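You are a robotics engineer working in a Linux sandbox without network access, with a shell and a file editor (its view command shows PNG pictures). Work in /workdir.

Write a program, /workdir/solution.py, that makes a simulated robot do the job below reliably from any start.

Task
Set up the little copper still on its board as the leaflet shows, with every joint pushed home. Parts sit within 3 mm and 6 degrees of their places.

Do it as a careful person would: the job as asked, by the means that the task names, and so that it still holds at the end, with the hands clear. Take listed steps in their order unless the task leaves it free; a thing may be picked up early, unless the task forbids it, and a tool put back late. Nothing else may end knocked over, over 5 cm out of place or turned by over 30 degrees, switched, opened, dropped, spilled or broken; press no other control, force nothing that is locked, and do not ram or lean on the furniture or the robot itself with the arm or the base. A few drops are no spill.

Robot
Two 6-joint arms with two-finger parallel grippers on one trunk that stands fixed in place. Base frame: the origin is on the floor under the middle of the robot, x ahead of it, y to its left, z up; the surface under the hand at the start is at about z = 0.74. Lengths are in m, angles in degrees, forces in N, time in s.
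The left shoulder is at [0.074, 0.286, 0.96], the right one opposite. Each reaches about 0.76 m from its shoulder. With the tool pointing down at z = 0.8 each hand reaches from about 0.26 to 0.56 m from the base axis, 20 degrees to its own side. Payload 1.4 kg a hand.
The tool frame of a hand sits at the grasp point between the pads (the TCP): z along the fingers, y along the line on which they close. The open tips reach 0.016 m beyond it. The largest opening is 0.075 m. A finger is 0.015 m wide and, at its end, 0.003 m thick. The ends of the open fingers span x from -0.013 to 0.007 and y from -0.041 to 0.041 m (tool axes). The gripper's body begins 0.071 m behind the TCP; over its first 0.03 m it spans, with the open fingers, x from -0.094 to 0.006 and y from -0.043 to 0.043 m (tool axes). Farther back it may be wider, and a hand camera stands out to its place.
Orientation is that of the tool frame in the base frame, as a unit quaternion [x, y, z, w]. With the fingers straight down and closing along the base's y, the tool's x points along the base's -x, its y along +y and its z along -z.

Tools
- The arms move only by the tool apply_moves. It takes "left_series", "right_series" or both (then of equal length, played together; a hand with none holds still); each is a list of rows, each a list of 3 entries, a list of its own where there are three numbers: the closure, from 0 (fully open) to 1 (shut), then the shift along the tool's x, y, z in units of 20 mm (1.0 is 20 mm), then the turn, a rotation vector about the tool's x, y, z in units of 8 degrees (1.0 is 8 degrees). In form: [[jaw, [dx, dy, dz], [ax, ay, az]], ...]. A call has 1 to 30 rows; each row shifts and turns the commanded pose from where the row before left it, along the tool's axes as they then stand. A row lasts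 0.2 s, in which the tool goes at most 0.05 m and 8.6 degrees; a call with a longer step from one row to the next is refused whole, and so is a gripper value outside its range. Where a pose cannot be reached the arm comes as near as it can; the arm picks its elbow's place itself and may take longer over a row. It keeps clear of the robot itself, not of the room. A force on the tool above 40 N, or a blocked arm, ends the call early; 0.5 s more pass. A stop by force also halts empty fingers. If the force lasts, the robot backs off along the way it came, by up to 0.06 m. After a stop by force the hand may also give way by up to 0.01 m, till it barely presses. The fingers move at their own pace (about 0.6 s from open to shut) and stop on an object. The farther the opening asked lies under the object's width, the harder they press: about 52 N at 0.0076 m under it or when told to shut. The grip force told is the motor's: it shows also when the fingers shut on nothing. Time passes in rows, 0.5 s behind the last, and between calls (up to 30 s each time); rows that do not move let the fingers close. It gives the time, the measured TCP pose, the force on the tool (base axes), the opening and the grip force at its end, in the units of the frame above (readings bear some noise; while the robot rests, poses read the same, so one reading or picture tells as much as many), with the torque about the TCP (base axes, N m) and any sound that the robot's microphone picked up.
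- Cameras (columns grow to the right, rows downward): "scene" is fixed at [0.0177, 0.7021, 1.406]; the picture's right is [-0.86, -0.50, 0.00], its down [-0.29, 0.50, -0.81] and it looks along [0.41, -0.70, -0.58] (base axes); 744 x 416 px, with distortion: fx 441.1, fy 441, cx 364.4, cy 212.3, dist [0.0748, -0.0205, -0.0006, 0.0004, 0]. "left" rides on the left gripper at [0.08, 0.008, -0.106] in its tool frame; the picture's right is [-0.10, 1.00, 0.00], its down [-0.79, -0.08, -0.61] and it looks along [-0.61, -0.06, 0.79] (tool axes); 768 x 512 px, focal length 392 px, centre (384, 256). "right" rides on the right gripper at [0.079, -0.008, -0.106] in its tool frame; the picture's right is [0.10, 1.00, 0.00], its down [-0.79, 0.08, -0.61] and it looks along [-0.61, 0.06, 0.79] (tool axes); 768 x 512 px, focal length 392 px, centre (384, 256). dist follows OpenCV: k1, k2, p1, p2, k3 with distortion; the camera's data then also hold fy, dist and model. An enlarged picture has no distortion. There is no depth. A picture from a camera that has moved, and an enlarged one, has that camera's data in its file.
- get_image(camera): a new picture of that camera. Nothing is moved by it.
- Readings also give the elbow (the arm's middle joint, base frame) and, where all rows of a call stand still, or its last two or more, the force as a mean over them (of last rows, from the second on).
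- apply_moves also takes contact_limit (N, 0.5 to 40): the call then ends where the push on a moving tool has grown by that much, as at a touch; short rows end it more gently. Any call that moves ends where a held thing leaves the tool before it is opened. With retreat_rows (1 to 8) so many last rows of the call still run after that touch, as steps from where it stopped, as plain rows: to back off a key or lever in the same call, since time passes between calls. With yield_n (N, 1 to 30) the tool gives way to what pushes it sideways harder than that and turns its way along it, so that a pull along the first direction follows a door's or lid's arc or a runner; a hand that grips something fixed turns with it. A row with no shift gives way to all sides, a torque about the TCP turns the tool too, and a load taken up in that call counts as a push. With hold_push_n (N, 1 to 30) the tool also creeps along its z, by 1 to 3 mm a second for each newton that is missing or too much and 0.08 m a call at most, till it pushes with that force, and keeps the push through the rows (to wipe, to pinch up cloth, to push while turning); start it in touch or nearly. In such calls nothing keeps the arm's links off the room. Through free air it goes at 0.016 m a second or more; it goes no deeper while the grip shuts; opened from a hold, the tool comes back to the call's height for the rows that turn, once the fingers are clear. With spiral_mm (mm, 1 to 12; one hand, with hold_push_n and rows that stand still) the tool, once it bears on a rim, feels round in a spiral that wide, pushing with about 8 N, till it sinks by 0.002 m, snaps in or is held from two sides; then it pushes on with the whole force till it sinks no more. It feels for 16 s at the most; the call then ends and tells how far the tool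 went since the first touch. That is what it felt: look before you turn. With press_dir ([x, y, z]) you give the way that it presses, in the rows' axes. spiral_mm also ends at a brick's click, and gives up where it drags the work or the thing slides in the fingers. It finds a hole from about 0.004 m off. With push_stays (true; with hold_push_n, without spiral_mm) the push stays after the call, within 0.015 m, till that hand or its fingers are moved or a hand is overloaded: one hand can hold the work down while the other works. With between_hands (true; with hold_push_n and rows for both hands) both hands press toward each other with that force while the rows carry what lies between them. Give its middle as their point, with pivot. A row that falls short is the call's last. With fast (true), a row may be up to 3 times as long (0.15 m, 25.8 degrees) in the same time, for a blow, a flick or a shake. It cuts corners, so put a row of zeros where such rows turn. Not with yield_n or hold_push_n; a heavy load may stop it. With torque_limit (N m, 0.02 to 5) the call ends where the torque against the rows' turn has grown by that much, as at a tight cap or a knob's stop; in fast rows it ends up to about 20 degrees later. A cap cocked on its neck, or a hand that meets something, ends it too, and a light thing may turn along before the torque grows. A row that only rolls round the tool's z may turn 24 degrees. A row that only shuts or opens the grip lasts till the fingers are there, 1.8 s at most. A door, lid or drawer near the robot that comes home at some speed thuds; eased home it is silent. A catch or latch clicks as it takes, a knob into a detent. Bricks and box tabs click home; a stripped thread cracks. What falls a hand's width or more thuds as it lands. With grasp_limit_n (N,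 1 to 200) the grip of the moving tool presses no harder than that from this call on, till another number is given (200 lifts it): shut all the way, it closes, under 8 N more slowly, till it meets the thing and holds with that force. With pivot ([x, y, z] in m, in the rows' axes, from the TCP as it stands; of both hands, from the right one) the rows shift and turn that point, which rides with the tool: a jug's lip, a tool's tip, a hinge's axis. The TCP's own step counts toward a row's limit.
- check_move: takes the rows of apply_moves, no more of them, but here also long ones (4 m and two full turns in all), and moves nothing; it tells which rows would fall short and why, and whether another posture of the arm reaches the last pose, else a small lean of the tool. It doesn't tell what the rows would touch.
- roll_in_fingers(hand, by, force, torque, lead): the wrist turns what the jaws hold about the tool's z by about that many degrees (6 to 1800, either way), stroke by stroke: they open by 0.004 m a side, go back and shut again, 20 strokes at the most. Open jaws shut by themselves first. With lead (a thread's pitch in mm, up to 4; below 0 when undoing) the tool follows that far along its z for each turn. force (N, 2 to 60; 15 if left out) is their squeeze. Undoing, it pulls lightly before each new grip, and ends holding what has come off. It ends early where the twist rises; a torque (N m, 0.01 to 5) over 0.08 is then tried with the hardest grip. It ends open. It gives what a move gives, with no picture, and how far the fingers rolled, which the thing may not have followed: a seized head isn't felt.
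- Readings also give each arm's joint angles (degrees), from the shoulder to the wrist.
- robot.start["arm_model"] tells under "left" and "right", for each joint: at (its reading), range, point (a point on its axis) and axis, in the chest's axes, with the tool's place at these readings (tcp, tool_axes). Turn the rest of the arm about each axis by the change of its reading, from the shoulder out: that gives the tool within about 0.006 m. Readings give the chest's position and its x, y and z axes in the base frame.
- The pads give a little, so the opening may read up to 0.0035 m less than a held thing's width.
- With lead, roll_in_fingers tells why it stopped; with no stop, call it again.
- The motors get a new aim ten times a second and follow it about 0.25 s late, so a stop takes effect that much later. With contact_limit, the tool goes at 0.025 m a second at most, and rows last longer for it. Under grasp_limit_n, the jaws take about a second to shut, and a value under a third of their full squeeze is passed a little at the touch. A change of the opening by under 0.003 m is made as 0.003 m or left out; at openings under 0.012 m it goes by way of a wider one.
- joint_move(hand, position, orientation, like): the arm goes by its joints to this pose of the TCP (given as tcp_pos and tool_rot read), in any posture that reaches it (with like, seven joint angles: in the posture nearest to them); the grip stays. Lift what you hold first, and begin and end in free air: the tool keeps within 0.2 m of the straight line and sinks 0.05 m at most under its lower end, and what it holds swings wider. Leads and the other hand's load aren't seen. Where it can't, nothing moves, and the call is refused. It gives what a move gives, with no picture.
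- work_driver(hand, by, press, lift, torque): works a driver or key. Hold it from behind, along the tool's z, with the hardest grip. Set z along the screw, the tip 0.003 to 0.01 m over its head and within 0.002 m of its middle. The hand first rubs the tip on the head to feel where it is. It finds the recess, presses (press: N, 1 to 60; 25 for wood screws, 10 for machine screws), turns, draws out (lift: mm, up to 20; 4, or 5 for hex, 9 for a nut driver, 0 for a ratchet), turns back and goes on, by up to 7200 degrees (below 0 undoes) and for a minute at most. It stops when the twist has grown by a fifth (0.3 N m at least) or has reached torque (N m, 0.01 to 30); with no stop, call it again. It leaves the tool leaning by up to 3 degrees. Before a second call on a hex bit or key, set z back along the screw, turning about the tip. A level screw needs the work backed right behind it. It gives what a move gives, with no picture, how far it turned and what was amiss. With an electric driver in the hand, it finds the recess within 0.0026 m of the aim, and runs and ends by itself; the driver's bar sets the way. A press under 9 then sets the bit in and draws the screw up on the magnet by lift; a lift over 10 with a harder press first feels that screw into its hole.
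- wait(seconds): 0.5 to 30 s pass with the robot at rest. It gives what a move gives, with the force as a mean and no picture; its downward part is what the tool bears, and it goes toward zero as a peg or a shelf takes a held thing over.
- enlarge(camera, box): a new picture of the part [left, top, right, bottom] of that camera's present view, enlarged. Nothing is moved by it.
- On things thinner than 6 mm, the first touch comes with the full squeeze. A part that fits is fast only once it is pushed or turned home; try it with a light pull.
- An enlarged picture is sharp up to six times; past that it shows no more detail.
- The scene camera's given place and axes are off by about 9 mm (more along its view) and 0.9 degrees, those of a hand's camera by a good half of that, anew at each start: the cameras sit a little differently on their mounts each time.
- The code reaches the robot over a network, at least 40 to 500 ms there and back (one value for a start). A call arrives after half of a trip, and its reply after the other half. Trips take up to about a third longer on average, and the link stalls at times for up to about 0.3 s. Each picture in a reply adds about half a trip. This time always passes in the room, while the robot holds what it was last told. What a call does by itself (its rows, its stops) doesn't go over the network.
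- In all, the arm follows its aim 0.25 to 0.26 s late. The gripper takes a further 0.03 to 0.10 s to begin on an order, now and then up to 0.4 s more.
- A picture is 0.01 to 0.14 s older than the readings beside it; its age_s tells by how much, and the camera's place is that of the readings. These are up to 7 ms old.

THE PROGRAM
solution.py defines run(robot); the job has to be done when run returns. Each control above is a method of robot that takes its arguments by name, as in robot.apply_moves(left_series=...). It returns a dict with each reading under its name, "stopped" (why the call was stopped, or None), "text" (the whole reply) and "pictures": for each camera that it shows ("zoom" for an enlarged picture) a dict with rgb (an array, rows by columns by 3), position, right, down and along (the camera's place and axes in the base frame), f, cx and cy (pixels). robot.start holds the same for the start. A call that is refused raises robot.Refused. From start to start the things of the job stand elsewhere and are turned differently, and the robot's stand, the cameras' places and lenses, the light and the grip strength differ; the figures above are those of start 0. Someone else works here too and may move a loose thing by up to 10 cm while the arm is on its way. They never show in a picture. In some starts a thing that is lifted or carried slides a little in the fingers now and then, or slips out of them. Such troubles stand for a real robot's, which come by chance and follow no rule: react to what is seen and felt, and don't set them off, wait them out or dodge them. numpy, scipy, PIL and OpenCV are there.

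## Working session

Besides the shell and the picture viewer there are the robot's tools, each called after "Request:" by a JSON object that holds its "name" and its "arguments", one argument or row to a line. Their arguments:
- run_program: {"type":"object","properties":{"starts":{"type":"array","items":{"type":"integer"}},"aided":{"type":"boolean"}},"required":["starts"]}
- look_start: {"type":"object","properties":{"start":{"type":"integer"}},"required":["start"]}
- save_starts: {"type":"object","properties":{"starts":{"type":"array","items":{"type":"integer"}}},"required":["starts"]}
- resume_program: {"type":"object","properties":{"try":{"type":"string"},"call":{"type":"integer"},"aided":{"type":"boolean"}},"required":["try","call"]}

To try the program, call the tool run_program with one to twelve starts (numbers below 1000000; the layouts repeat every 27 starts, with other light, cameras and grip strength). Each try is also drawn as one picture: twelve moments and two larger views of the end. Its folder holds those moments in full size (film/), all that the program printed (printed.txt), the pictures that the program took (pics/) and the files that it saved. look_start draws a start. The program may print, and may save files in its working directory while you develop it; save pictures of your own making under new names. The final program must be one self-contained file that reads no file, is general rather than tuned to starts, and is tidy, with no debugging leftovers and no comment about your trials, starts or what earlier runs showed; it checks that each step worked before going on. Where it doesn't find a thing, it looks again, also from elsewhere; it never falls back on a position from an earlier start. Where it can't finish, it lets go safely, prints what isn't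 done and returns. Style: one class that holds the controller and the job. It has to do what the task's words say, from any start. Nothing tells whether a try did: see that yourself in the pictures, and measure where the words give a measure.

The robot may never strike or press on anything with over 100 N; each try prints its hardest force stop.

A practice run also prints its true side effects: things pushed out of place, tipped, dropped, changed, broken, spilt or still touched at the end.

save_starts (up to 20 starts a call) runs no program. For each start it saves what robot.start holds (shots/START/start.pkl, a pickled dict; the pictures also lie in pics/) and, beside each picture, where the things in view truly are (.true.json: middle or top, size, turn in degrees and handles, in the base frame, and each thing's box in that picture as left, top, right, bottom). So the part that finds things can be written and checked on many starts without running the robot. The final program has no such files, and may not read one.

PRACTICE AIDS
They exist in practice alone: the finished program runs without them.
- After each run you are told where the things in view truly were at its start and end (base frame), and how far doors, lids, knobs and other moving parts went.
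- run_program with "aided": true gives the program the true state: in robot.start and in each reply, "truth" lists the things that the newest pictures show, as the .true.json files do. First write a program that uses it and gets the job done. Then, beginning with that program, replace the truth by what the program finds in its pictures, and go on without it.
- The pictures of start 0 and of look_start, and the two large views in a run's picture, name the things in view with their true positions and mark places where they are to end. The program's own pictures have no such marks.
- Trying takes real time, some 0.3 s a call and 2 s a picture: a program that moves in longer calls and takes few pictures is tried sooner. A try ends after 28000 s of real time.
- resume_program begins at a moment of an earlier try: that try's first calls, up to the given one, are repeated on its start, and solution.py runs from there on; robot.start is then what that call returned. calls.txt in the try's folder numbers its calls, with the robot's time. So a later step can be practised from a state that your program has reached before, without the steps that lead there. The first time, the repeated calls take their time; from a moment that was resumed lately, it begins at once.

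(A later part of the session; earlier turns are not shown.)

```bash
cd /workdir && cat src/50_arm.py
```

```text
# ---------------------------------------------------------------- arms

SIDE = {"left": 1, "right": -1}
OTHER = {"left": "right", "right": "left"}
JOINT_LOW = np.array([-148, -88, 2, -88, 2, -118]) * DEG
JOINT_HIGH = np.array([173, 118, 175, 88, 178, 118]) * DEG
UPPER_ARM, FOREARM, ELBOW_SET = 0.264, np.hypot(0.245, 0.06), np.arctan2(0.06, 0.245)
WRIST_LINK = 0.074
WRIST_TO_TCP = np.array([0.044, 0.0, 0.1663])
TOOL_AHEAD = np.array([[0.0, 0, 1], [0, 1, 0], [-1, 0, 0]])
FOLDED = np.array([0, -15, 80, 70, 90, 0]) * DEG
PARKED = np.array([-55, -10, 90, 70, 90, 0]) * DEG
FULL_OPENING = 0.075
PLATFORM_X, PLATFORM_Z = 0.155, 0.91
FAR = 0.03
LOCAL_ERROR = spread(0.55 * MM, 0.13 * DEG)
HAND_BALLS = MM * np.array(
    [(x, y, -73, 19) for x in (-81, -57, -33, -9) for y in (-30, -10, 10, 30)] + [(-82, 0, -95, 24)]
    + [(-44, 0, z, 37) for z in (-105, -135)] + [(x, 0, -121, 13) for x in (0, 20, 40, 60)]
    + [(83, y, -116, 25) for y in (-12, 12)], float)
LINK_BALLS = np.array([(t, 0.05) for t in np.arange(0, 1.01, 0.2)] + [(t, 0.045) for t in np.arange(1.2, 2.01, 0.2)]
                      + [(2.5, 0.042), (3, 0.042), (4, 0.045)])


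def arm_foot(hand):
    return np.array([0.06, 0.3 * SIDE[hand], 0.96])


def bearing(hand, point):
    """Direction and distance of a point, in plan, from the foot of an arm."""
    offset = np.asarray(point)[..., :2] - arm_foot(hand)[:2]
    return np.arctan2(offset[..., 1], offset[..., 0]), norm(offset)


def tool_axes(heading, tilt, roll=0.0):
    """The tool leaning by tilt from straight down, its fingers toward heading."""
    return rot(2, heading) @ rot(1, np.pi / 2 - tilt) @ TOOL_AHEAD @ rot(2, roll)


def forward(hand, q):
    """For joint angles q: the tool's pose, and the places of shoulder, elbow, forearm end, wrist and wrist motor."""
    side = SIDE[hand]
    plane = rot(2, -side * q[..., 0])
    fore = q[..., 1] + q[..., 2] - ELBOW_SET
    pitch = q[..., 1] + q[..., 2] + q[..., 3] - np.pi / 2
    joints = [arm_foot(hand) + 0.02 * plane[..., 0]]
    for length, angle in ((UPPER_ARM, q[..., 1]), (FOREARM, fore), (WRIST_LINK, pitch + np.pi / 2), (0.06, pitch)):
        joints.append(joints[-1] + length * (np.sin(angle)[..., None] * plane[..., 0] + np.cos(angle)[..., None] * UP))
    axes = plane @ rot(1, pitch) @ rot(2, side * (q[..., 4] - np.pi / 2)) @ rot(0, -side * q[..., 5]) @ TOOL_AHEAD
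    return pose(axes, joints[3] + axes @ WRIST_TO_TCP), np.stack(joints, -2)


def backward(hand, tool):
    """Joint angles for tool poses, and the room (radians) left to the nearest limit; below 0 is out of reach."""
    side = SIDE[hand]
    wrist = tool[..., :3, 3] - tool[..., :3, :3] @ WRIST_TO_TCP - arm_foot(hand)
    heading = np.arctan2(wrist[..., 1], wrist[..., 0])
    a = rot(2, -heading) @ tool[..., :3, :3] @ TOOL_AHEAD.T
    pitch = wrap(np.arctan2(-a[..., 2, 0], a[..., 0, 0]) - np.pi / 2) + np.pi / 2
    sway, roll = np.arcsin(np.clip(a[..., 1, 0], -1, 1)), np.arctan2(-a[..., 1, 2], a[..., 1, 1])
    x = norm(wrist[..., :2]) - 0.02 - WRIST_LINK * np.cos(pitch)
    z = wrist[..., 2] + WRIST_LINK * np.sin(pitch)
    cos = (x * x + z * z - UPPER_ARM ** 2 - FOREARM ** 2) / (2 * UPPER_ARM * FOREARM)
    bend = np.arccos(np.clip(cos, -1, 1))
    upper = np.arctan2(x, z) - np.arctan2(FOREARM * np.sin(bend), UPPER_ARM + FOREARM * np.cos(bend))
    elbow = bend + ELBOW_SET
    q = np.stack([-side * heading, upper, elbow, pitch - upper - elbow + np.pi / 2, np.pi / 2 + side * sway, -side * roll], -1)
    room = np.minimum(q - JOINT_LOW, JOINT_HIGH - q).min(-1)
    room = np.minimum(room, np.minimum(bend / 3, (70 * DEG - abs(sway))))
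    room = np.minimum(room, (norm(wrist[..., :2]) - 0.05) * 5)
    return q, np.where(abs(cos) < 1, room, -1.0)


def fault_slopes(hand, q):
    """How far the tool is off its reading for each of an arm's possible faults, at their likely size."""
    tool, joints = forward(hand, q)
    tip, foot, axes = tool[..., :3, 3], arm_foot(hand), np.moveaxis(tool[..., :3, :3], -1, 0)
    shoulder, elbow, forearm, wrist, motor = np.moveaxis(joints, -2, 0)
    across = rot(2, -SIDE[hand] * q[..., 0])[..., 1]
    hinges = [(UP, foot, 0.5), (across, shoulder, 1.0), (across, elbow, 0.6), (across, forearm, 2.6),
              (unit(motor - wrist), wrist, 1.5), (axes[2], wrist, 1.6)]
    hinges += [(axis, foot, 0.8) for axis in np.eye(3)] + [(axis, tip, 0.4) for axis in axes]
    slides = [(axis, 7.0) for axis in np.eye(3)] + [(axis, 2.5) for axis in axes]
    columns = [np.concatenate([np.cross(axis, tip - point), axis + 0 * tip], -1) * size * DEG for axis, point, size in hinges]
    columns += [np.concatenate([axis + 0 * tip, 0 * tip], -1) * size * MM for axis, size in slides]
    return np.stack(columns, -1)


def likeness(q, spell, sightings):
    """How much of the error that the faults leave unexplained a posture shares with sighted ones.

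    A spell is a time with the same load, in which the error is more alike.
    """
    apart = (np.square(q[..., None, :] - np.reshape([s.q for s in sightings], (-1, 6))) * (1, 1, 1, 1, 1, 0.3)).sum(-1)
    return np.exp(-apart / 0.5) * np.array([1 + 2 * (s.spell == spell) for s in sightings])


def learn_faults(arm):
    """Regresses the arm's error on all the sightings of its true pose."""
    if arm.sightings:
        arm.slopes = np.vstack([fault_slopes(arm.hand, s.q) for s in arm.sightings])
        alike = np.array([likeness(s.q, s.spell, arm.sightings) for s in arm.sightings])
        noise = block_diag(*[s.noise for s in arm.sightings])
        arm.gain = np.linalg.inv(arm.slopes @ arm.slopes.T + np.kron(alike, LOCAL_ERROR) + noise)
        arm.weights = arm.gain @ np.concatenate([s.error for s in arm.sightings])


def pose_error(arm, q):
    """The expected step from the tool's pose as read to its true pose."""
    local = likeness(q, arm.spell, arm.sightings) @ arm.weights.reshape(-1, 6) @ LOCAL_ERROR
    return fault_slopes(arm.hand, q) @ (arm.slopes.T @ arm.weights) + local


def pose_doubt(arm, q):
    slopes = fault_slopes(arm.hand, q)
    shared = slopes @ arm.slopes.T + np.kron(likeness(q, arm.spell, arm.sightings), LOCAL_ERROR)
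    return slopes @ slopes.T + 3 * LOCAL_ERROR - shared @ arm.gain @ shared.T + spread(0.6 * MM, 0.15 * DEG)


def sighting(q, spell, reading, tool):
    """What the pictures alone told of a fitted tool's error."""
    sharp = np.linalg.inv(tool.cov)
    noise = np.linalg.inv(sharp - np.linalg.inv(tool.prior) + np.linalg.inv(spread(0.05, 10 * DEG)))
    error = difference(tool.mean, reading) + noise @ sharp @ difference(tool.pose, tool.mean)
    return Rec(q=q, spell=spell, error=error, noise=noise + spread(0.25 * MM, 0.07 * DEG))


def true_tool(arm, q):
    return nudged(forward(arm.hand, q)[0], pose_error(arm, q))


def order_for(arm, tool):
    """The pose to command so that the tool truly gets to these poses, its joint angles and their room."""
    order = tool
    for _ in range(2):
        order = nudged(tool, -pose_error(arm, backward(arm.hand, order)[0]))
    return (order, *backward(arm.hand, order))


def strain(q, room):
    """A cost for postures near a limit or with a far turned wrist."""
    cost = 2 * np.clip(1 - room / (14 * DEG), 0, 1) ** 2 + 0.5 * (q[..., 4] - np.pi / 2) ** 2 + 0.12 * q[..., 5] ** 2
    return np.where((room > 2 * DEG) & (abs(q[..., 0]) < 105 * DEG), cost, np.inf)


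def hand_pieces(tool, opening):
    """The hand as (shape name, pose) pairs."""
    return [("finger+", tool @ pose(position=(0, opening / 2, 0))),
            ("finger-", tool @ pose(position=(0, -opening / 2, 0))), ("palm", tool), ("lens", tool)]


@lru_cache(None)
def finger_points():
    points = []
    for z in (16, 13, 9, 5, 0, -6, -12, -19, -26, -33, -41, -49, -58):
        back, front, inner, outer = (np.interp(-z, -np.array(FINGER)[:, 0], column) for column in np.array(FINGER).T[1:])
        across = np.linspace(back, front, 2 + int((front - back) / (6 if z > -10 else 12)))
        points += [(x, y, z) for x in across for y in (inner, outer)]
    return np.array(points) * MM


def hand_balls(opening):
    """The hand as balls in the tool's frame, rows of x, y, z and radius; those of the fingers are points."""
    finger = np.c_[finger_points() + (0, opening / 2, 0), np.zeros(len(finger_points()))]
    return np.vstack([HAND_BALLS, finger, finger * (1, -1, 1, 1)])


def link_balls(hand, q):
    """The arm's links as balls: first those of the upper arm."""
    joints = forward(hand, q)[1]
    share = np.array([np.interp(LINK_BALLS[:, 0], range(5), column) for column in np.eye(5)]).T
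    centres = share @ joints
    return np.concatenate([centres, np.broadcast_to(LINK_BALLS[:, 1:], centres.shape[:-1] + (1,))], -1)


def placed_balls(frames, balls):
    centres = apply(frames, balls[:, :3])
    return np.concatenate([centres, np.broadcast_to(balls[:, 3:], centres.shape[:-1] + (1,))], -1)


def gap_to_things(balls, things):
    """The least gap (up to FAR) between each set of balls and the things, which are (name, pose) pairs."""
    flat = balls.reshape(-1, 4)
    gap, low, high = np.full(len(flat), FAR), flat[:, :3].min(0), flat[:, :3].max(0)
    for name, frame in things:
        shape = shape_of(name)
        middle = apply(frame, shape.middle[None])[0]
        if norm(middle - np.clip(middle, low, high)) < shape.radius + FAR + flat[:, 3].max():
            local = apply(inverse(frame), flat[:, :3])
            near = np.flatnonzero(np.maximum(shape.low - local, local - shape.high).max(1) < FAR + flat[:, 3])
            if len(near):
                gap[near] = np.minimum(gap[near], distance(shape, local[near]) - flat[near, 3])
    return gap.reshape(balls.shape[:-1]).min(-1)


def gap_to_room(balls):
    """The same for the table and the platform that the arms stand on."""
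    ahead, over = balls[..., 0] - PLATFORM_X, balls[..., 2] - PLATFORM_Z
    platform = np.hypot(np.maximum(ahead, 0), np.maximum(over, 0)) + np.minimum(np.maximum(ahead, over), 0)
    return (np.minimum(balls[..., 2] - TABLE_Z, platform) - balls[..., 3]).min(-1)


def gap_between(balls, others):
    apart = norm(balls[..., :, None, :3] - others[..., None, :, :3]) - balls[..., :, None, 3] - others[..., None, :, 3]
    return apart.min((-1, -2))


def hand_mask(view, opening, margin):
    """The pixels of a hand camera's view that its own hand covers."""
    mask = np.zeros(view.size[::-1], np.uint8)
    for name, frame in hand_pieces(view.carrier.pose, opening)[:2]:
        for piece in SHAPES[name]:
            cover(view, mask, apply(frame, np.array(piece[1]) * MM))
    palm = [(x, y, z) for x in (-96, 8) for y in (-64, 64) for z in (-85, -56)]
    cover(view, mask, apply(view.carrier.pose, np.array(palm) * MM))
    return np.uint8(cv2.distanceTransform(1 - mask, cv2.DIST_L2, 3) <= margin * view.f / 0.11)


def rows_for(poses, jaw):
    """The rows of apply_moves that lead through commanded poses."""
    steps = inverse(poses[:-1]) @ poses[1:]
    return [[jaw, (step[:3, 3] / 0.02).tolist(), (rotvec(step[:3, :3]) / (8 * DEG)).tolist()] for step in steps]


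def between(start, end, count):
    """Poses on the straight way from start to end, without start."""
    return nudged(start, np.outer(np.arange(1, count + 1) / count, difference(end, start)))


def paced(poses, pace, ease):
    """Poses, one for each row, along a way: no step is over pace, and the first and last steps are shorter."""
    steps = [difference(b, a) for a, b in zip(poses, poses[1:])]
    effort = np.r_[0, np.cumsum([max(norm(s[:3]) / pace, norm(s[3:]) / min(7 * DEG, 5 * pace), 1e-9) for s in steps])]
    count = int(np.ceil(effort[-1] + 2 * ease))
    speed = np.minimum(np.minimum(np.arange(1, count + 1), np.arange(count, 0, -1)) / (ease + 1), 1)
    at = np.interp(np.cumsum(speed) / speed.sum() * effort[-1], effort, np.arange(len(poses)))
    index = np.minimum(at.astype(int), len(steps) - 1)
    return np.concatenate([poses[:1], nudged(poses[index], np.array(steps)[index] * (at - index)[:, None])])
```

```bash
cd /workdir && cat src/60_parts.py src/70_find.py
```

```text
# ---------------------------------------------------------------- the parts and how to hold them

def part(base, x, z, entry, over, push, grasps):
    """A part sits at (x, 0, z) on its base, the last entry mm of its way in a socket, and comes in from over mm above.

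    push is the force (N) that takes it home. Grasps are (middle, closing direction, width, force, cost).
    """
    return Rec(base=base, seat=pose(position=(x * MM, 0, z * MM)), entry=entry * MM, over=over * MM, push=push, grasps=grasps)


X, Y = (1, 0, 0), (0, 1, 0)
ROUND_TUBE = [(0.151 * np.sin(a), np.cos(a), 0.989 * np.sin(a)) for a in np.arange(-75, 91, 15) * DEG]
PARTS = {
    "cup": part("board", 65, 16.6, 8, 35, 0, [((0, 0, 36), Y, 40.5, 14, 0)]),
    "burner": part("board", -65, 16.6, 8, 35, 0, [((0, 0, 14), Y, 44, 25, 0), ((0, 0, 16), Y, 44, 25, 0.3)]),
    "stand": part("board", 65, 16.6, 12, 65, 0, [((0, 0, 58), Y, 58, 40, 0)]
                  + [((x, 0, 56), Y, 58, 45, 0.7) for x in (-30, 30)] + [((x, 0, 58), X, 29, 45, 0.9) for x in (-31.5, 31.5)]),
    "furnace": part("board", -65, 16.6, 8, 58, 0, [((0, 47.5, 47), Y, 7, 45, 0)]),
    "tub": part("stand", 0, 56.6, 7.5, 32, 0, [((0, 36.5, 72.5), Y, 5, 45, 0)]),
    "boiler": part("furnace", 0, 44, 8, 32, 0, [((0, 0, 70), Y, 56, 40, 0), ((0, 26.5, 71), Y, 3, 45, 1.5)]),
    "worm": part("tub", 0, 11.3, 11, 88, 30, [((0, 0, 75), Y, 21, 45, 0), ((0, 0, 45), Y, 44.5, 25, 1.0)]),
    "sieve": part("boiler", 0, 60.6, 15.5, 40, 0, [((0, 0, 25), Y, 14, 25, 0)]),
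    "dome": part("boiler", 0, 68, 8, 48, 30, [((0, 0, 55), Y, 21, 45, 0), ((0, 0, 24), Y, 60, 45, 0.6)]),
    "neck": part("dome", 65, 28, 12, 36, 30, [((0, 0, 46), axis, 12, 45, 0.8 * abs(axis[2])) for axis in ROUND_TUBE]),
    "thermometer": part("neck", -43.2, 60, 13, 36, 25, [((0, 0, 18.5), Y, 30, 30, 0)]),
}
FIXTURES = ["board", "pipe holder", "block", "leaflet"]
SYMMETRY = {"board": 1, "pipe holder": 1, "leaflet": 1, "neck": 1, "stand": 2, "block": 4}
NECK_IN_HOLDER = pose(position=(0, 0, 6 * MM))
APPROACH, LIFT = 0.045, 0.035
GOOD_ENOUGH = 4.5
GRIP_DOUBT = np.diag(np.square([2.5 * MM, 1.0 * MM, 2.5 * MM, 2.5 * DEG, 5 * DEG, 2.5 * DEG]))
GRIP_DRIFT = np.diag(np.square([0.7 * MM, 0.2 * MM, 0.7 * MM, 0.3 * DEG, 1 * DEG, 0.3 * DEG]))


def twins(name, count):
    """The turns about its own axis that leave a part as it was; count of them if it is round."""
    return pose(rot(2, np.linspace(0, 2 * np.pi, SYMMETRY.get(name, count), endpoint=False)))


def open_width(width):
    return min(width + 0.016, FULL_OPENING)


def release_width(width):
    return min(width + 0.011, FULL_OPENING)


@lru_cache(None)
def grasps_of(name):
    """The tool poses, in a part's frame, in which the fingers hold it without touching it elsewhere."""
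    grasps = []
    for middle, closing, width, force, cost in PARTS[name].grasps:
        for y in np.outer((1, -1) if name in SYMMETRY or middle[1] else (1,), closing):
            down = unit(y[2] * y - UP)
            for angle in np.arange(-170, 181, 10) * DEG:
                z = turn(angle * y) @ down
                axes = np.column_stack([np.cross(y, z), y, z])
                for depth, extra in ((6, 0.0), (9, 0.1), (12, 0.45)):
                    frame = pose(axes, (middle - axes @ (-3, 0, depth)) * MM)
                    openings = (width * MM + 3 * MM, (width * MM + open_width(width * MM)) / 2, open_width(width * MM))
                    gaps = [gap_to_things(placed_balls(frame, hand_balls(o)), [(name, np.eye(4))]) for o in openings]
                    if gaps[0] > -0.8 * MM and min(gaps[1:]) > 1.2 * MM:
                        grasps.append(Rec(frame=frame, width=width * MM, force=force, middle=np.array(middle) * MM,
                                          cost=cost + extra + 0.5 * (1 + z[2])))
    return grasps


@lru_cache(None)
def resting_poses(name):
    """The poses, round the origin and at height 0, in which a part can lie on a table; upright comes first."""
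    shape = shape_of(name)
    downs = {"stand": [-UP, UP, X, Y], "neck": [Y, np.negative(Y)]}.get(name, [-UP])
    if name not in SYMMETRY:
        around = -rot(1, np.arange(20, 181) * DEG)[:, :, 2]
        height = ((shape.skin - shape.skin.mean(0)) @ around.T).max(0)
        downs = downs + [around[k] for k in range(5, len(around)) if k == k - 5 + height[k - 5:k + 6].argmin()]
    frames = [pose(swing(np.array(down), -UP) if down[2] < 0.9999 else rot(0, np.pi)) for down in downs]
    return [shifted(f, -np.r_[apply(f, shape.middle[None])[0, :2], apply(f, shape.skin)[:, 2].min()]) for f in frames]


def way_in(tool):
    """The direction from which the open fingers come to a grasp: from above, along the pads."""
    return unit(UP - tool[2, 1] * tool[:3, 1] - 0.15 * tool[:3, 2])


# ---------------------------------------------------------------- searching the table

CELL = 4 * MM
LEVELS = np.arange(3, 84, 9) * MM


def table_share(views, low, cells, known):
    """For a grid of levels over the table: in what share of the views the bare table shows through each cell."""
    total = np.zeros((len(LEVELS), cells[1], cells[0], 2), np.float32)
    x, y = np.meshgrid(low[0] + CELL * np.arange(cells[0]), low[1] + CELL * np.arange(cells[1]))
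    for view in views:
        hidden = view.hidden.copy()
        for name, frame, *_ in view.screens + known:
            if in_sight(view, name, frame):
                cover(view, hidden, apply(frame, shape_of(name).coarse))
        layers = np.dstack([view.table * (1 - hidden), 1 - hidden]).astype(np.float32)
        for k, level in enumerate(LEVELS):
            pixels, depth = project(view, np.stack([x, y, 0 * x + TABLE_Z + level], -1))
            weight = np.where(depth > 0.05, 0.16 / np.maximum(depth, 0.3) ** 2, 0)[..., None]
            total[k] += weight * cv2.remap(layers, np.clip(pixels, -9, 9000).astype(np.float32), None, cv2.INTER_LINEAR)
    return (total[..., 0] + 0.1) / (total[..., 1] + 0.2)


def likely_places(share, low, name, rest, count):
    """The poses, resting like rest, at which a thing would cover no table and have table round it; the best first."""
    shape, upright = shape_of(name), lean_of(rest) % np.pi < 0.01
    span = 2 * np.pi / (SYMMETRY.get(name, np.inf) if upright else 1)
    yaws = np.linspace(0, span, max(1, int(span / (10 * DEG))), endpoint=False)
    half = int((norm(apply(rest, shape.coarse)[:, :2]).max() + 0.014) / CELL)
    levels = LEVELS[LEVELS < apply(rest, shape.coarse)[:, 2].max()]
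    z, y, x = np.meshgrid(levels, *[CELL * np.arange(-half, half + 1)] * 2, indexing="ij")
    gap = distance(shape, apply(inverse(rest), np.stack([x, y, z], -1).reshape(-1, 3))).reshape(x.shape)
    inside, shell = gap < 1.5 * MM, (gap > 4 * MM) & (gap < 13 * MM)
    kernel = np.float32(shell / shell.sum() - 1.3 * inside / inside.sum())
    scores = []
    for yaw in yaws:
        turning = cv2.getRotationMatrix2D((half, half), -yaw / DEG, 1)
        scores.append(sum(cv2.filter2D(layer, -1, cv2.warpAffine(k, turning, k.shape), borderType=cv2.BORDER_REPLICATE)
                          for layer, k in zip(share, kernel)))
    scores, found = np.array(scores), []
    for _ in range(count):
        k, row, column = np.unravel_index(scores.argmax(), scores.shape)
        place = standing(low[0] + CELL * column, low[1] + CELL * row, yaws[k]) @ rest
        found.append((scores[k, row, column], place))
        alike = abs(wrap((yaws - yaws[k]) * 2 * np.pi / (span or 1))) < 1.0
        scores[alike, max(row - 4, 0):row + 5, max(column - 4, 0):column + 5] = -9
    return found


def on_table(frame, shift=1.0 * MM, yaw=1.0 * DEG):
    return body(frame, spread(shift, 0.15 * DEG, 0.25 * MM, yaw))


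def try_place(views, name, frame, known):
    """Fits a thing near a pose on the table, with the cameras held. Gives how well it shows, and the pose."""
    middle = apply(frame, shape_of(name).middle[None])
    near = [(project(v, middle)[1][0], k) for k, v in enumerate(views) if in_picture(v, *project(v, middle), 10)[0]]
    views = [Rec(**{**vars(views[k]), "carrier": body(views[k].carrier.pose)}) for _, k in sorted(near)[:4]]
    thing = on_table(frame, 0.01, 15 * DEG)
    support = fit(views, {name: thing}, (7, 6, 5, 4, 3, 2, 1.5), known)
    length, share = backing(support)
    return share * min(1.0, length / 120), thing.pose


def search(views, name, rests, known, middle=(0.48, 0.0), reach=(0.36, 0.76), count=4):
    """Looks in the views for a thing that rests on the table in one of these ways. Gives its support and pose."""
    low, cells = np.subtract(middle, reach), np.int32(2 * np.array(reach) / CELL)
    share = table_share(views, low, cells, [(n, b.pose) for n, b in known.items()])
    best = (0.0, None)
    for rest in rests:
        for score, frame in likely_places(share, low, name, rest, count):
            overlap = gap_to_things(np.pad(apply(frame, shape_of(name).coarse), ((0, 0), (0, 1))), [(n, b.pose) for n, b in known.items()])
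            if score > 0.0 and overlap > -8 * MM:
                best = max(best, try_place(views, name, frame, known), key=lambda result: result[0])
    return best
```

```bash
cd /workdir && cat src/80_class.py src/82_survey.py
```

```text
# ---------------------------------------------------------------- the controller

class Trouble(Exception):
    """A step did not work and has to be tried anew."""


class StillBuilder:
    def __init__(self, robot):
        self.robot = robot
        self.random = np.random.default_rng(0)
        self.things = {}
        self.seated = []
        self.lost = {}
        self.arms = {hand: Rec(hand=hand, sightings=[], spell=0, slopes=np.zeros((0, 18)), gain=np.zeros((0, 0)),
                               weights=np.zeros(0), tool=body(np.eye(4)), jaw=0.0, holds=None, grasp=None) for hand in SIDE}
        self.take_readings(robot.start)
        for hand, arm in self.arms.items():
            arm.command = arm.reading
            arm.mount = inverse(arm.reading) @ camera_pose(robot.start["pictures"][hand])

    # ------------------------------------------------------------ readings and plain moves

    def call(self, control, **arguments):
        reply = getattr(self.robot, control)(**arguments)
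        self.take_readings(reply)
        dbg_call(self, control, arguments, reply)  #DBG
        return reply

    def take_readings(self, reply):
        for hand, arm in self.arms.items():
            if reply.get(hand + "_tcp_pos") is not None:
                arm.reading = pose(Rotation.from_quat(reply[hand + "_tool_rot"]).as_matrix(), reply[hand + "_tcp_pos"])
                arm.q = np.delete(reply[hand + "_joint angles"], 2) * DEG
                arm.width = reply[hand + "_gripper_width"]
                arm.force = np.array(reply.get(hand + "_mean force") or reply[hand + "_contact_force"], float)
                self.predict(arm)

    def predict(self, arm):
        """Sets the tool, and what it holds, where the readings say they truly are."""
        arm.tool.pose = nudged(arm.reading, pose_error(arm, arm.q))
        if arm.holds:
            self.things[arm.holds].pose = arm.tool.pose @ self.things[arm.holds].mean

    def play(self, arm, poses, **limits):
        """Runs the hand through commanded poses, one a row. Gives the reason if it was stopped."""
        rows = rows_for(poses, arm.jaw)
        for first in range(0, len(rows), 30):
            reply = self.call("apply_moves", **{arm.hand + "_series": rows[first:first + 30]}, **limits)
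            arm.command = arm.reading if reply["stopped"] else poses[min(first + 30, len(rows))]
            if arm.holds and arm.width < max(arm.held_width - 4 * MM, 0.4 * arm.held_width):
                raise Trouble(f"the {arm.holds} slipped out of the {arm.hand} hand")
            if reply["stopped"]:
                return reply["stopped"]
        return None

    def slide(self, arm, tool, pace=0.012, **limits):
        """Moves the tool straight to a true pose."""
        return self.play(arm, paced(np.array([arm.command, order_for(arm, tool)[0]]), pace, 1), **limits)

    def settle(self, arm, tool, tolerance=0.5 * MM):
        """In free air: takes up what the arm has come to rest short of a true pose."""
        for _ in range(3):
            miss = difference(tool, arm.tool.pose)
            if norm(miss[:3]) < tolerance and norm(miss[3:]) < 10 * tolerance:
                break
            arm.command = arm.reading
            self.slide(arm, tool)
        miss = difference(tool, arm.tool.pose)
        if norm(miss[:3]) > 5 * MM or norm(miss[3:]) > 3 * DEG:
            raise Trouble(f"the {arm.hand} hand did not get to its place")

    def open_to(self, arm, width, **limits):
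        arm.jaw = float(np.clip(1 - width / FULL_OPENING, 0, 1))
        self.call("apply_moves", **{arm.hand + "_series": [[arm.jaw, [0, 0, 0], [0, 0, 0]]]}, **limits)

    # ------------------------------------------------------------ keeping clear

    def other(self, arm):
        return self.arms[OTHER[arm.hand]]

    def obstacles(self, without=()):
        held = [arm.holds for arm in self.arms.values()]
        return [(name, thing.pose) for name, thing in self.things.items() if name not in without and name not in held]

    def gaps(self, arm, q, tools, opening, obstacles, load=None, alone=False):
        """The least gap, for each posture, between the arm (with a load, given as points) and all else."""
        own = hand_balls(opening)
        if load is not None:
            own = np.vstack([own, np.pad(load, ((0, 0), (0, 1)))])
        links = link_balls(arm.hand, q)
        balls = np.concatenate([placed_balls(tools, own), links[:, 5:]], 1)
        gap = np.minimum(gap_to_things(balls, obstacles), gap_to_room(balls))
        coarse = np.concatenate([balls[:, :len(HAND_BALLS)], balls[:, len(HAND_BALLS):len(own):8]], 1)
        gap = np.minimum(gap, gap_between(coarse, links[:, :6]))
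        if not alone:
            other = self.other(arm)
            its = hand_balls(other.width)
            its = placed_balls(other.tool.pose, np.vstack([HAND_BALLS, its[len(HAND_BALLS)::8]]))
            its = np.vstack([its, link_balls(other.hand, other.q)] + (
                [np.pad(apply(self.things[other.holds].pose, shape_of(other.holds).coarse[::6]), ((0, 0), (0, 1)))] if other.holds else []))
            gap = np.minimum(gap, gap_between(np.concatenate([coarse, links], 1), its) - 0.015)
        return gap

    def load_of(self, arm):
        return apply(self.things[arm.holds].mean, shape_of(arm.holds).coarse) if arm.holds else None

    def way(self, arm, goal):
        """Joint angles along a free way from where the arm is to the goal's."""
        start, obstacles, load = arm.q, self.obstacles(), self.load_of(arm)
        ends = np.array([start, goal])
        tips = true_tool(arm, ends)
        room = self.gaps(arm, ends, tips, arm.width, obstacles, load)

        def leg(a, b):
            return a + np.linspace(0, 1, 2 + int(abs(b - a).max() / (3 * DEG) + norm(b[:3] - a[:3]) / (3 * DEG)))[1:, None] * (b - a)

        def free(vias):
            q = np.vstack([start] + [leg(a, b) for a, b in zip([start, *vias], [*vias, goal])])
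            for some in (q[::5], q):
                tools = true_tool(arm, some)
                from_ends = norm(tools[:, None, :3, 3] - tips[:, :3, 3])
                wanted = np.minimum((room - 2 * MM + 0.15 * from_ends).min(1), 0.018)
                if (self.gaps(arm, some, tools, arm.width, obstacles, load) < wanted).any() or (backward(arm.hand, tools)[1] < -0.5).all():
                    return None
            return q

        def raised(q, height):
            above, spare = backward(arm.hand, shifted(forward(arm.hand, q)[0], height * UP))
            return above if spare > 2 * DEG else q - (0, 2.2 * height, 0, 0, 0, 0)

        heights = sorted(((a, b) for a in (0, 0.04, 0.1, 0.18) for b in (0, 0.04, 0.1, 0.18)), key=sum)
        choices = [[raised(start, a), raised(goal, b)] for a, b in heights]
        for _ in range(80):
            via = (start + goal + FOLDED) / 3 + self.random.normal(0, (0.5, 0.35, 0.3, 0.3, 0.2, 0.4))
            first, last = self.random.choice((0, 0.05, 0.12), 2)
            choices.append([raised(start, first), np.clip(via, JOINT_LOW + 0.2, JOINT_HIGH - 0.2), raised(goal, last)])
        for vias in choices:
            if (backward(arm.hand, forward(arm.hand, np.array(vias))[0])[1] > 0).all() and (q := free(vias)) is not None:
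                return q
        return None

    def travel(self, arm, tool):
        """Takes the tool through free air to a true pose."""
        self.follow(arm, order_for(arm, tool)[1])
        self.settle(arm, tool, 2.5 * MM)

    def follow(self, arm, goal):
        q = self.way(arm, goal)
        if q is None:
            raise Trouble(f"no free way for the {arm.hand} hand")
        poses = forward(arm.hand, q)[0]
        if self.play(arm, paced(np.concatenate([poses, poses[-1:]]), 0.025 if arm.holds else 0.035, 2)):
            raise Trouble(f"the {arm.hand} arm met something on its way")

    def park(self, arm):
        if norm(arm.q - PARKED) > 0.1:
            self.follow(arm, PARKED)

    # ------------------------------------------------------------ looking

    def view_of(self, arm, picture, carrier):
        view, other = make_view(picture, carrier, arm.mount), self.other(arm)
        view.hidden = hand_mask(view, arm.width + MM * bool(arm.holds), 1.5 * MM)
        for ball in link_balls(other.hand, other.q):
            cover(view, view.hidden, ball[None, :3], 1.15 * ball[3])
        view.screens = [(name, frame, 2 * MM) for name, frame in hand_pieces(other.tool.pose, other.width)]
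        return view

    def snap(self, arm):
        """A view of a hand's camera; its carrier is the tool, expected where the readings say."""
        picture = self.call("get_image", camera=arm.hand)["pictures"][arm.hand]
        arm.tool.mean, arm.tool.prior = arm.tool.pose.copy(), pose_doubt(arm, arm.q)
        return self.view_of(arm, picture, arm.tool)

    def close_up(self, arm, view, points):
        """An enlarged view of the points, or None if they do not show."""
        pixels, depth = project(view, points)
        pixels = pixels[(depth > 0.03) & (pixels > 0).all(1) & (pixels < view.size).all(1)]
        if len(pixels) < 3:
            return None
        half = np.maximum(np.ptp(pixels, axis=0) / 2 + 8, (64, 43))
        middle = (pixels.min(0) + pixels.max(0)) / 2
        box = np.clip(np.r_[middle - half, middle + half], 0, np.tile(view.size, 2))
        picture = self.call("enlarge", camera=arm.hand, box=[int(v) for v in box])["pictures"]["zoom"]
        return self.view_of(arm, picture, arm.tool)

    def look(self, arms, focus=None):
        """Takes pictures (also enlarged ones of the focus points) and brings hands and things into line with them."""
        views = [self.snap(arm) for arm in arms]
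        resting = {name: thing for name, thing in self.things.items() if name not in self.lost and "bottle" not in name}
        support = fit(views, resting, (6, 4, 3, 2))
        for arm, view in zip(arms, views):
            if arm.holds and backing({k: v for k, v in support.items() if views[k[0]] is view}, arm.holds)[1] < 0.45:
                self.find_in_hand(arm, view)
                support = fit(views, resting, (4, 3, 2, 1.5))
        close = [] if focus is None else [self.close_up(arm, view, focus) for arm, view in zip(arms, views)]
        close = [view for view in close if view is not None]
        support = fit(views + close, resting, (6, 4, 3, 2, 1.5, 1.5) if close else (1.5, 1.2))
        for k, arm in enumerate(arms):
            length, share = backing({key: v for key, v in support.items() if key[0] == k and key[1] != arm.holds})
            if length > 150 and share > 0.4:
                arm.sightings = arm.sightings[-70:] + [sighting(arm.q, arm.spell, arm.reading, arm.tool)]
                learn_faults(arm)
        dbg_look(self, arms, views + close, resting, support)  #DBG
        self.remember(resting, support)
        return views, support

    def remember(self, things, support):
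        """Makes the fitted poses the ones to expect, and notes which things were not where they should be."""
        for name, thing in things.items():
            length, share = backing(support, name)
            if thing.parent is None:
                if length > 100 and share < 0.3:
                    self.lost[name] = thing.mean[:3, 3]
                    thing.pose = thing.mean.copy()
                elif length > 20:
                    step = difference(thing.pose, thing.mean) * (1, 1, 0, 0, 0, 1)
                    thing.mean = nudged(thing.mean, step)
                    thing.prior = spread(0.7 * MM, 0.15 * DEG, 0.25 * MM, 0.7 * DEG)
            elif name in [arm.holds for arm in self.arms.values()] and share > 0.35:
                thing.mean, thing.prior = inverse(thing.parent.pose) @ thing.pose, thing.cov + GRIP_DRIFT
        for arm in self.arms.values():
            self.predict(arm)

    def find_in_hand(self, arm, view):
        """Searches for a part that has slid or turned between the pads."""
        thing = self.things[arm.holds]
        shifts = np.arange(-15, 15.1, 2.5) * MM
        steps = np.array([(x, 0, z, 0, a, 0) for x in shifts for z in shifts for a in np.arange(-40, 41, 5) * DEG])
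        pivot = pose(position=thing.mean[:3, :3] @ arm.grasp.middle + thing.mean[:3, 3])
        grips = nudged(pivot, steps) @ inverse(pivot) @ thing.mean
        edges = visible_edges(view, arm.holds, thing.pose)
        if len(edges.index) > 10:
            scores = pose_scores(view, edges, arm.tool.pose @ grips, 2) - 0.1 * norm(steps * (15, 0, 15, 0, 0.5, 0))
            thing.mean, thing.prior = grips[scores.argmax()], GRIP_DOUBT
            thing.pose = arm.tool.pose @ thing.mean

    def vantage(self, arm, point, rises, ranges, worth=lambda view: 0.0, tries=25):
        """A true tool pose, clear of everything, from which the camera sees the point well."""
        count, uniform = 4000, self.random.uniform
        rise, far = uniform(*rises, count) * DEG, uniform(*ranges, count)
        where = np.c_[uniform(-0.45, 0.45, count), uniform(-0.48, -0.3, count), np.ones(count)]
        facing = tool_axes(bearing(arm.hand, point)[0] + uniform(-2, 2, count), np.pi / 2 - rise - 16 * DEG, uniform(-0.5, 0.5, count))
        eye = point - far[:, None] * unit(np.einsum("nij,nj->ni", facing @ arm.mount[:3, :3], where))
        tools = pose(facing, eye - facing @ arm.mount[:3, 3])
        _, q, room = order_for(arm, tools)
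        costs = strain(q, room) + 2 * far + 0.15 * norm(q - arm.q) + 0.3 * abs(where[:, 0])
        order = [k for k in np.argsort(costs)[:600] if np.isfinite(costs[k])]
        best, obstacles = (np.inf, None), self.obstacles()
        for some in np.array_split(self.random.permutation(order), 20):
            if len(some) and tries > 0:
                for k in some[self.gaps(arm, q[some], tools[some], arm.width, obstacles) > 0.015][:4]:
                    tries -= 1
                    best = min(best, (costs[k] - worth(self.sketch(arm, tools[k])), tools[k]), key=lambda pair: pair[0])
        return best[1]

    def sketch(self, arm, tool):
        """The view, without a picture, that a hand's camera would have from a pose."""
        picture = self.robot.start["pictures"][arm.hand]
        blank = {"rgb": np.zeros((64, 96, 3), np.uint8), "f": picture["f"] / 8, "cx": picture["cx"] / 8, "cy": picture["cy"] / 8}
        return self.view_of(arm, blank, body(tool))

    def shown_share(self, view, name, frame, zone=None):
        """The share of a thing's edges, of those near the points zone if given, that nothing hides in the view."""
        others = [(n, thing.pose, 0.0) for n, thing in self.things.items() if n != name]
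        bare = Rec(**{**vars(view), "screens": [], "hidden": 0 * view.hidden, "f": view.f / 4})
        lengths = []
        for edges in (visible_edges(view, name, frame, others), visible_edges(bare, name, frame)):
            near = 1 if zone is None else norm(apply(frame, edges.points)[:, None] - zone).min(1, initial=9) < 0.02
            lengths.append((edges.lengths * edges.trust * near).sum())
        return lengths[0] / (lengths[1] + 1e-6)

    # ------------------------------------------------------------ finding the things

    def calibrate_mount(self, arm):
        """Measures how the camera sits on the hand, from where the fingers show in its picture."""
        camera = body(arm.mount, spread(3.5 * MM, 0.4 * DEG))
        view = make_view(self.call("get_image", camera=arm.hand)["pictures"][arm.hand], camera)
        view.hidden[int(0.77 * view.size[1]):] = 1
        fingers = {name: body(frame) for name, frame in hand_pieces(np.eye(4), arm.width)[:2]}
        aim(view, fingers, 20, 2)
        support = fit([view], fingers, (8, 6, 5, 4, 3, 2, 2, 1.5))
        log("mount", arm.hand, backing(support), difference(camera.pose, camera.mean) * 1000)  #DBG
        if backing(support)[1] > 0.5:
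            arm.mount = camera.pose
        return backing(support)[1] > 0.5

    def survey_view(self, arm, x, y, z, heading, tilt, roll):
        """Takes a view from a pose, given for the left hand. The view keeps its own carrier and readings."""
        side = SIDE[arm.hand]
        q, _ = backward(arm.hand, pose(tool_axes(side * heading * DEG, tilt * DEG, side * roll * DEG), (x, side * y, z)))
        self.follow(arm, q)
        view = self.snap(arm)
        view.carrier = body(arm.tool.pose, arm.tool.prior)
        view.arm, view.q, view.reading = arm, arm.q, arm.reading
        return view

    def adjust(self, views, reaches):
        """Fits survey views and the things found so far, and learns the arms' errors from them."""
        for arm in self.arms.values():
            arm.sightings = [s for s in arm.sightings if s.spell >= 0]
        things = {name: thing for name, thing in self.things.items() if "bottle" not in name}
        support = fit(views, things, reaches)
        for k, view in enumerate(views):
            length, share = backing({key: v for key, v in support.items() if key[0] == k})
            view.good = length > 200 and share > 0.45
            if view.good:
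                view.arm.sightings.append(sighting(view.q, -1, view.reading, view.carrier))
        for arm in self.arms.values():
            learn_faults(arm)
            self.predict(arm)
        for view in views:
            expected = nudged(view.reading, pose_error(view.arm, view.q))
            view.carrier.mean, view.carrier.prior = expected, 2 * pose_doubt(view.arm, view.q)
            if not view.good:
                view.carrier.pose = expected.copy()
        log("adjust", [round(backing({key: v for key, v in support.items() if key[0] == k})[1], 2) for k in range(len(views))])  #DBG
        return support
```

```bash
cd /workdir && cat src/84_handle.py; cat dev/build.py
```

```text
    # ------------------------------------------------------------ choosing grasps

    def options(self, arm, name, frame, over, at_seat=False):
        """All the ways for a hand to hold a part at a pose, with their costs; collisions are tried later."""
        grasps = grasps_of(name)
        frames = frame @ twins(name, 36) if at_seat or name not in SYMMETRY else frame[None]
        tools = frames[:, None] @ np.array([grasp.frame for grasp in grasps])
        costs = np.full(tools.shape[:2], np.inf)
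        likely = (tools[..., 2, 2] < 0.6) & (gap_to_room(placed_balls(tools, HAND_BALLS[[0, 3, 12, 15, -2, -1]])) > 0)
        if likely.any():
            costs[likely] = strain(*order_for(arm, tools[likely])[1:]) + 2 * tools[likely][:, 2, 1] ** 2
        obstacles = self.obstacles([name] + ["pipe holder"] * 0)
        return Rec(arm=arm, grasps=grasps, frames=frames, tools=tools, costs=costs, tried=np.isinf(costs), over=over,
                   obstacles=obstacles, at_seat=at_seat)

    def try_option(self, options, index):
        """Adds to an option's cost what its nearness to other things and its way in cost."""
        tool, arm, width = options.tools[index], options.arm, options.grasps[index[1]].width
        tools = shifted(tool, np.array([0 * UP, 0.02 * way_in(tool), APPROACH * way_in(tool), options.over * UP]))
        _, q, room = order_for(arm, tools)
        options.tried[index], cost = True, np.inf
        if (room > 2 * DEG).all():
            opening = release_width(width) if options.at_seat else open_width(width)
            gap = min(self.gaps(arm, q, tools, opening, options.obstacles, alone=True).min(),
                      self.gaps(arm, q[:1], tools[:1], width, options.obstacles, alone=True).min())
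            if gap > 1.5 * MM:
                cost = 1.2 * np.clip(1 - gap / 0.009, 0, 1) ** 2 + 0.5 * strain(q, room).max()
        options.costs[index] += cost

    def cheapest(self, ends, extra=0.0):
        """The grasp that is best for all the ends together: its cost, number, and at each end the number of the twin."""
        own = np.array([grasp.cost for grasp in ends[0].grasps]) + extra
        while True:
            total = own + sum(end.costs.min(0) for end in ends)
            g = total.argmin()
            chosen = [(end.costs[:, g].argmin(), g) for end in ends]
            open_ends = [(end, index) for end, index in zip(ends, chosen) if not end.tried[index]]
            if np.isinf(total[g]) or not open_ends:
                return total[g], g, [index[0] for index in chosen]
            self.try_option(*open_ends[-1])

    def seat_of(self, name):
        """The pose that a part has to end in."""
        base = self.things[PARTS[name].base].pose
        if name == "neck":
            ends = [apply(self.things[n].pose, np.array([[0, 0, z * MM]]))[0] for n, z in (("dome", 49), ("worm", 70))]
            along = ends[1] - ends[0]
            return pose(rot(2, np.arctan2(along[1], along[0])), np.r_[np.mean(ends, 0)[:2], ends[0][2] - 21 * MM])
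        return base @ PARTS[name].seat

    def free_spots(self, name):
        """Places on the table, handy for the arms, where a part may be put down for a new grasp."""
        spots = np.array([(x, y, TABLE_Z) for x in np.arange(0.28, 0.6, 0.02) for y in np.arange(-0.56, 0.57, 0.02)])
        balls = np.c_[spots + 0.015 * UP, np.full(len(spots), norm(shape_of(name).coarse[:, :2]).max() + 0.01)]
        gap = gap_to_things(balls[:, None], self.obstacles([name]))
        chosen = []
        for wish in [(x, y) for x in (0.36, 0.48) for y in (-0.35, -0.15, 0.0, 0.15, 0.35)]:
            cost = np.where(gap > 0.005, norm(spots[:, :2] - wish) - 3 * gap, np.inf)
            if cost.min() < 0.1 and all(norm(spots[cost.argmin()] - spot) > 0.05 for spot in chosen):
                chosen.append(spots[cost.argmin()])
        return chosen

    def plan(self, name):
        """Chooses hand and grasp for a part, and where to put it: its seat, or the table to take it anew."""
        thing, seat, best = self.things[name], self.seat_of(name), Rec(cost=np.inf)
        starts = {hand: self.options(arm, name, thing.pose, LIFT) for hand, arm in self.arms.items()}
        seats = {hand: self.options(arm, name, seat, PARTS[name].over, True) for hand, arm in self.arms.items()}

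        def consider(hand, end, extra):
            nonlocal best
            cost, g, (first, last) = self.cheapest([starts[hand], end], extra)
            if cost < best.cost:
                best = Rec(cost=cost, arm=self.arms[hand], grasp=end.grasps[g], goal=end.frames[last], at_seat=end.at_seat,
                           hold=inverse(thing.pose) @ starts[hand].tools[first, g])

        for hand in SIDE:
            consider(hand, seats[hand], 0.0)
        if best.cost > GOOD_ENOUGH:
            own, stops = np.array([grasp.cost for grasp in grasps_of(name)]), []
            for spot in self.free_spots(name):
                for rest in resting_poses(name):
                    plain = name not in SYMMETRY and lean_of(rest) % np.pi < 0.01
                    for yaw in np.arange(0, 1 if plain else 360, 45) * DEG:
                        frame = standing(*spot[:2], yaw) @ rest
                        stops.append(Rec(cost=np.inf, fee=2.0 + 1.5 * (lean_of(rest) > 0.01), options={
                            hand: self.options(arm, name, frame, LIFT) for hand, arm in self.arms.items()}))
            for hand in SIDE:
                for g in np.flatnonzero(np.isfinite(seats[hand].costs.min(0))):
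                    while not seats[hand].tried[index := (seats[hand].costs[:, g].argmin(), g)]:
                        self.try_option(seats[hand], index)
            onward = {hand: seats[hand].costs.min(0) + own for hand in SIDE}
            for _ in range(3):
                for stop in stops:
                    stop.cost = stop.fee + min((stop.options[hand].costs.min(0) + onward[hand]).min() for hand in SIDE)
                onward = {hand: np.min([onward[hand]] + [stop.cost + own + stop.options[hand].costs.min(0) for stop in stops], 0)
                          for hand in SIDE}
            for stop in sorted(stops, key=lambda stop: stop.cost):
                for hand in SIDE:
                    if stop.cost < best.cost:
                        consider(hand, stop.options[hand], stop.cost)
        if np.isinf(best.cost):
            raise Trouble(f"no grasp takes the {name} to its place")
        dbg_plan(self, name, best)  #DBG
        return best

    # ------------------------------------------------------------ taking and putting

    def check_in_place(self, name, expected):
        moved = difference(self.things[name].pose, expected)
        if name in self.lost or norm(moved[:3]) > 0.012:
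            raise Trouble(f"the {name} is not where it was")

    def pick(self, name, plan):
        arm, thing, grasp = plan.arm, self.things[name], plan.grasp
        self.park(self.other(arm))
        self.open_to(arm, open_width(grasp.width))
        expected, tool = thing.pose.copy(), thing.pose @ plan.hold
        self.travel(arm, shifted(tool, APPROACH * way_in(tool)))
        for height in (0.015, 0.0):
            if thing.parent is None:
                thing.prior = spread(3 * MM, 0.15 * DEG, 0.25 * MM, 3 * DEG)
            self.look([arm])
            self.check_in_place(name, expected)
            tool = thing.pose @ plan.hold
            if height:
                self.slide(arm, shifted(tool, height * way_in(tool)), contact_limit=12)
                self.settle(arm, shifted(tool, height * way_in(tool)), 1.0 * MM)
            elif self.slide(arm, tool, 0.005, contact_limit=8) and norm(difference(tool, arm.tool.pose)[:3]) > 3 * MM:
                raise Trouble(f"the fingers met something on their way to the {name}")
        self.settle(arm, tool, 0.8 * MM)
        self.open_to(arm, 0.0, grasp_limit_n=grasp.force)
        self.call("wait", seconds=0.5)
        log("gripped", name, "width %.1f of %.1f" % (arm.width * 1000, grasp.width * 1000), difference(arm.tool.pose, tool) * 1000)  #DBG
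        if not max(grasp.width - 4.5 * MM, 0.3 * grasp.width) < arm.width < grasp.width + 4 * MM:
            self.open_to(arm, open_width(grasp.width))
            raise Trouble(f"the fingers did not close on the {name} as they should")
        held = self.things[name] = body(thing.pose, GRIP_DOUBT, arm.tool)
        held.mean[1, 3] -= apply(held.mean, grasp.middle[None])[0, 1]
        arm.holds, arm.grasp, arm.held_width, arm.spell = name, grasp, arm.width, arm.spell + 1
        self.slide(arm, shifted(arm.tool.pose, LIFT * UP), 0.008)
        self.look([arm])

    def tool_at(self, arm, goal):
        """The tool's pose that has the held part at the goal."""
        return goal @ inverse(self.things[arm.holds].mean)

    def aligned(self, name, seat, goal):
        """Of the poses that seat a part, the one nearest to goal."""
        if name in SYMMETRY:
            return min(seat @ twins(name, 1), key=lambda frame: norm(difference(frame, goal)[3:]))
        return pose(swing(goal[:3, 2], seat[:3, 2]) @ goal[:3, :3], seat[:3, 3])

    def let_go(self, arm):
        """Opens the fingers and draws the hand up and away."""
        name, thing = arm.holds, self.things[arm.holds]
        arm.holds, arm.spell = None, arm.spell + 1
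        self.things[name] = on_table(thing.pose, 3 * MM, 3 * DEG)
        self.open_to(arm, release_width(arm.grasp.width))
        self.slide(arm, shifted(arm.tool.pose, APPROACH * way_in(arm.tool.pose)), 0.008)

    def put_down(self, arm, goal):
        """Sets the held part on the table."""
        name = arm.holds
        self.travel(arm, self.tool_at(arm, shifted(goal, LIFT * UP)))
        self.look([arm])
        self.slide(arm, self.tool_at(arm, shifted(goal, 0.008 * UP)), contact_limit=12)
        self.settle(arm, self.tool_at(arm, shifted(goal, 0.008 * UP)))
        self.slide(arm, self.tool_at(arm, shifted(goal, -1.5 * MM * UP)), 0.003, contact_limit=8)
        self.let_go(arm)
        self.things[name] = on_table(goal, 3 * MM, 3 * DEG)
        self.look([arm])

    def watch(self, arm, name, goal):
        """Brings the other hand's camera to where it sees the held part and its seat. Gives the points to look at."""
        watcher, spec, thing = self.other(arm), PARTS[name], self.things[name]
        points = shape_of(name).coarse
        feet = [apply(goal, points[(points[:, 2] < z + spec.entry + 0.004) & (x * points[:, 0] >= 0)]) for x, z in
                ([(1, 0.0), (-1, 0.021)] if name == "neck" else [(0, 0.0)])]
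        if name == "worm":
            feet = [foot + 0.06 * UP for foot in feet]
        zone, bases = np.vstack(feet), ["dome", "worm"] if name == "neck" else [spec.base]
        holder = unit((zone.mean(0) - (arm.tool.pose @ arm.mount)[:3, 3]))

        def worth(view):
            across = norm(np.cross(holder, unit(zone.mean(0) - lens_of(view)[:3, 3])))
            shares = [self.shown_share(view, base, self.things[base].pose, zone) for base in bases]
            return 1.5 * across + 3 * self.shown_share(view, name, thing.pose) + 3 * min(shares)

        self.open_to(watcher, 0.0, grasp_limit_n=10)
        tool = self.vantage(watcher, zone.mean(0) + 0.015 * UP, (15, 42), (0.24, 0.42), worth)
        if tool is not None:
            self.travel(watcher, tool)
        return ([arm] if tool is None else [watcher, arm]), zone

    def line_up(self, arm, name, goal, height, arms, zone):
        """Holds the part straight over its seat at a height, by sight. Gives the seat as last seen."""
        for _ in range(4):
            self.settle(arm, self.tool_at(arm, shifted(goal, height * UP)))
            self.look(arms, np.vstack([zone, apply(self.things[name].pose, shape_of(name).coarse)]))
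            goal = self.aligned(name, self.seat_of(name), goal)
            miss = difference(shifted(goal, height * UP), self.things[name].pose)
            log("line up", name, "h %.0f" % (height * 1000), "miss", miss[:3] * 1000, miss[3:] / DEG)  #DBG
            if norm(miss[:2]) < 1.5 * MM and abs(miss[2]) < 3 * MM and norm(miss[3:]) < 2 * DEG:
                break
        self.settle(arm, self.tool_at(arm, shifted(goal, height * UP)), 0.4 * MM)
        return goal

    def seat(self, arm, name, goal):
        """Puts the held part in its place and pushes it home."""
        spec = PARTS[name]
        self.travel(arm, self.tool_at(arm, shifted(goal, spec.over * UP)))
        arms, zone = self.watch(arm, name, goal)
        goal = self.line_up(arm, name, goal, spec.over, arms, zone)
        low = spec.entry + 4 * MM
        if self.slide(arm, self.tool_at(arm, shifted(goal, low * UP)), 0.005, contact_limit=10):
            raise Trouble(f"the {name} met something on its way down")
        goal = self.line_up(arm, name, goal, low, arms, zone)
        dbg_insert(self, arm, name, goal, arms, zone)  #DBG
import glob,sys,re
def source(debug=True,extra=None,upto='99'):
    out=''
    for f in sorted(glob.glob('/workdir/src/*.py')):
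        if f.split('/')[-1][:2]<=upto: out+=open(f).read()
    if not debug:
        out=re.sub(r'(?ms)^[ ]*#DBG<\n.*?#DBG>\n','',out)
        out=''.join(l for l in out.splitlines(True) if not l.rstrip().endswith('#DBG'))
    if extra: out+='\n'+open(extra).read()
    return out
def load(upto='99',extra=None):
    import importlib.util
    import os
    p=f'/tmp/sol_{os.getpid()}.py';open(p,'w').write(source(True,extra,upto))
    sp=importlib.util.spec_from_file_location('sol',p);m=importlib.util.module_from_spec(sp);sp.loader.exec_module(m);return m
if __name__=='__main__':
    a=sys.argv[1:]
    open('/workdir/solution.py','w').write(source('final' not in a,next((x for x in a if x.endswith('.py')),None)))
```

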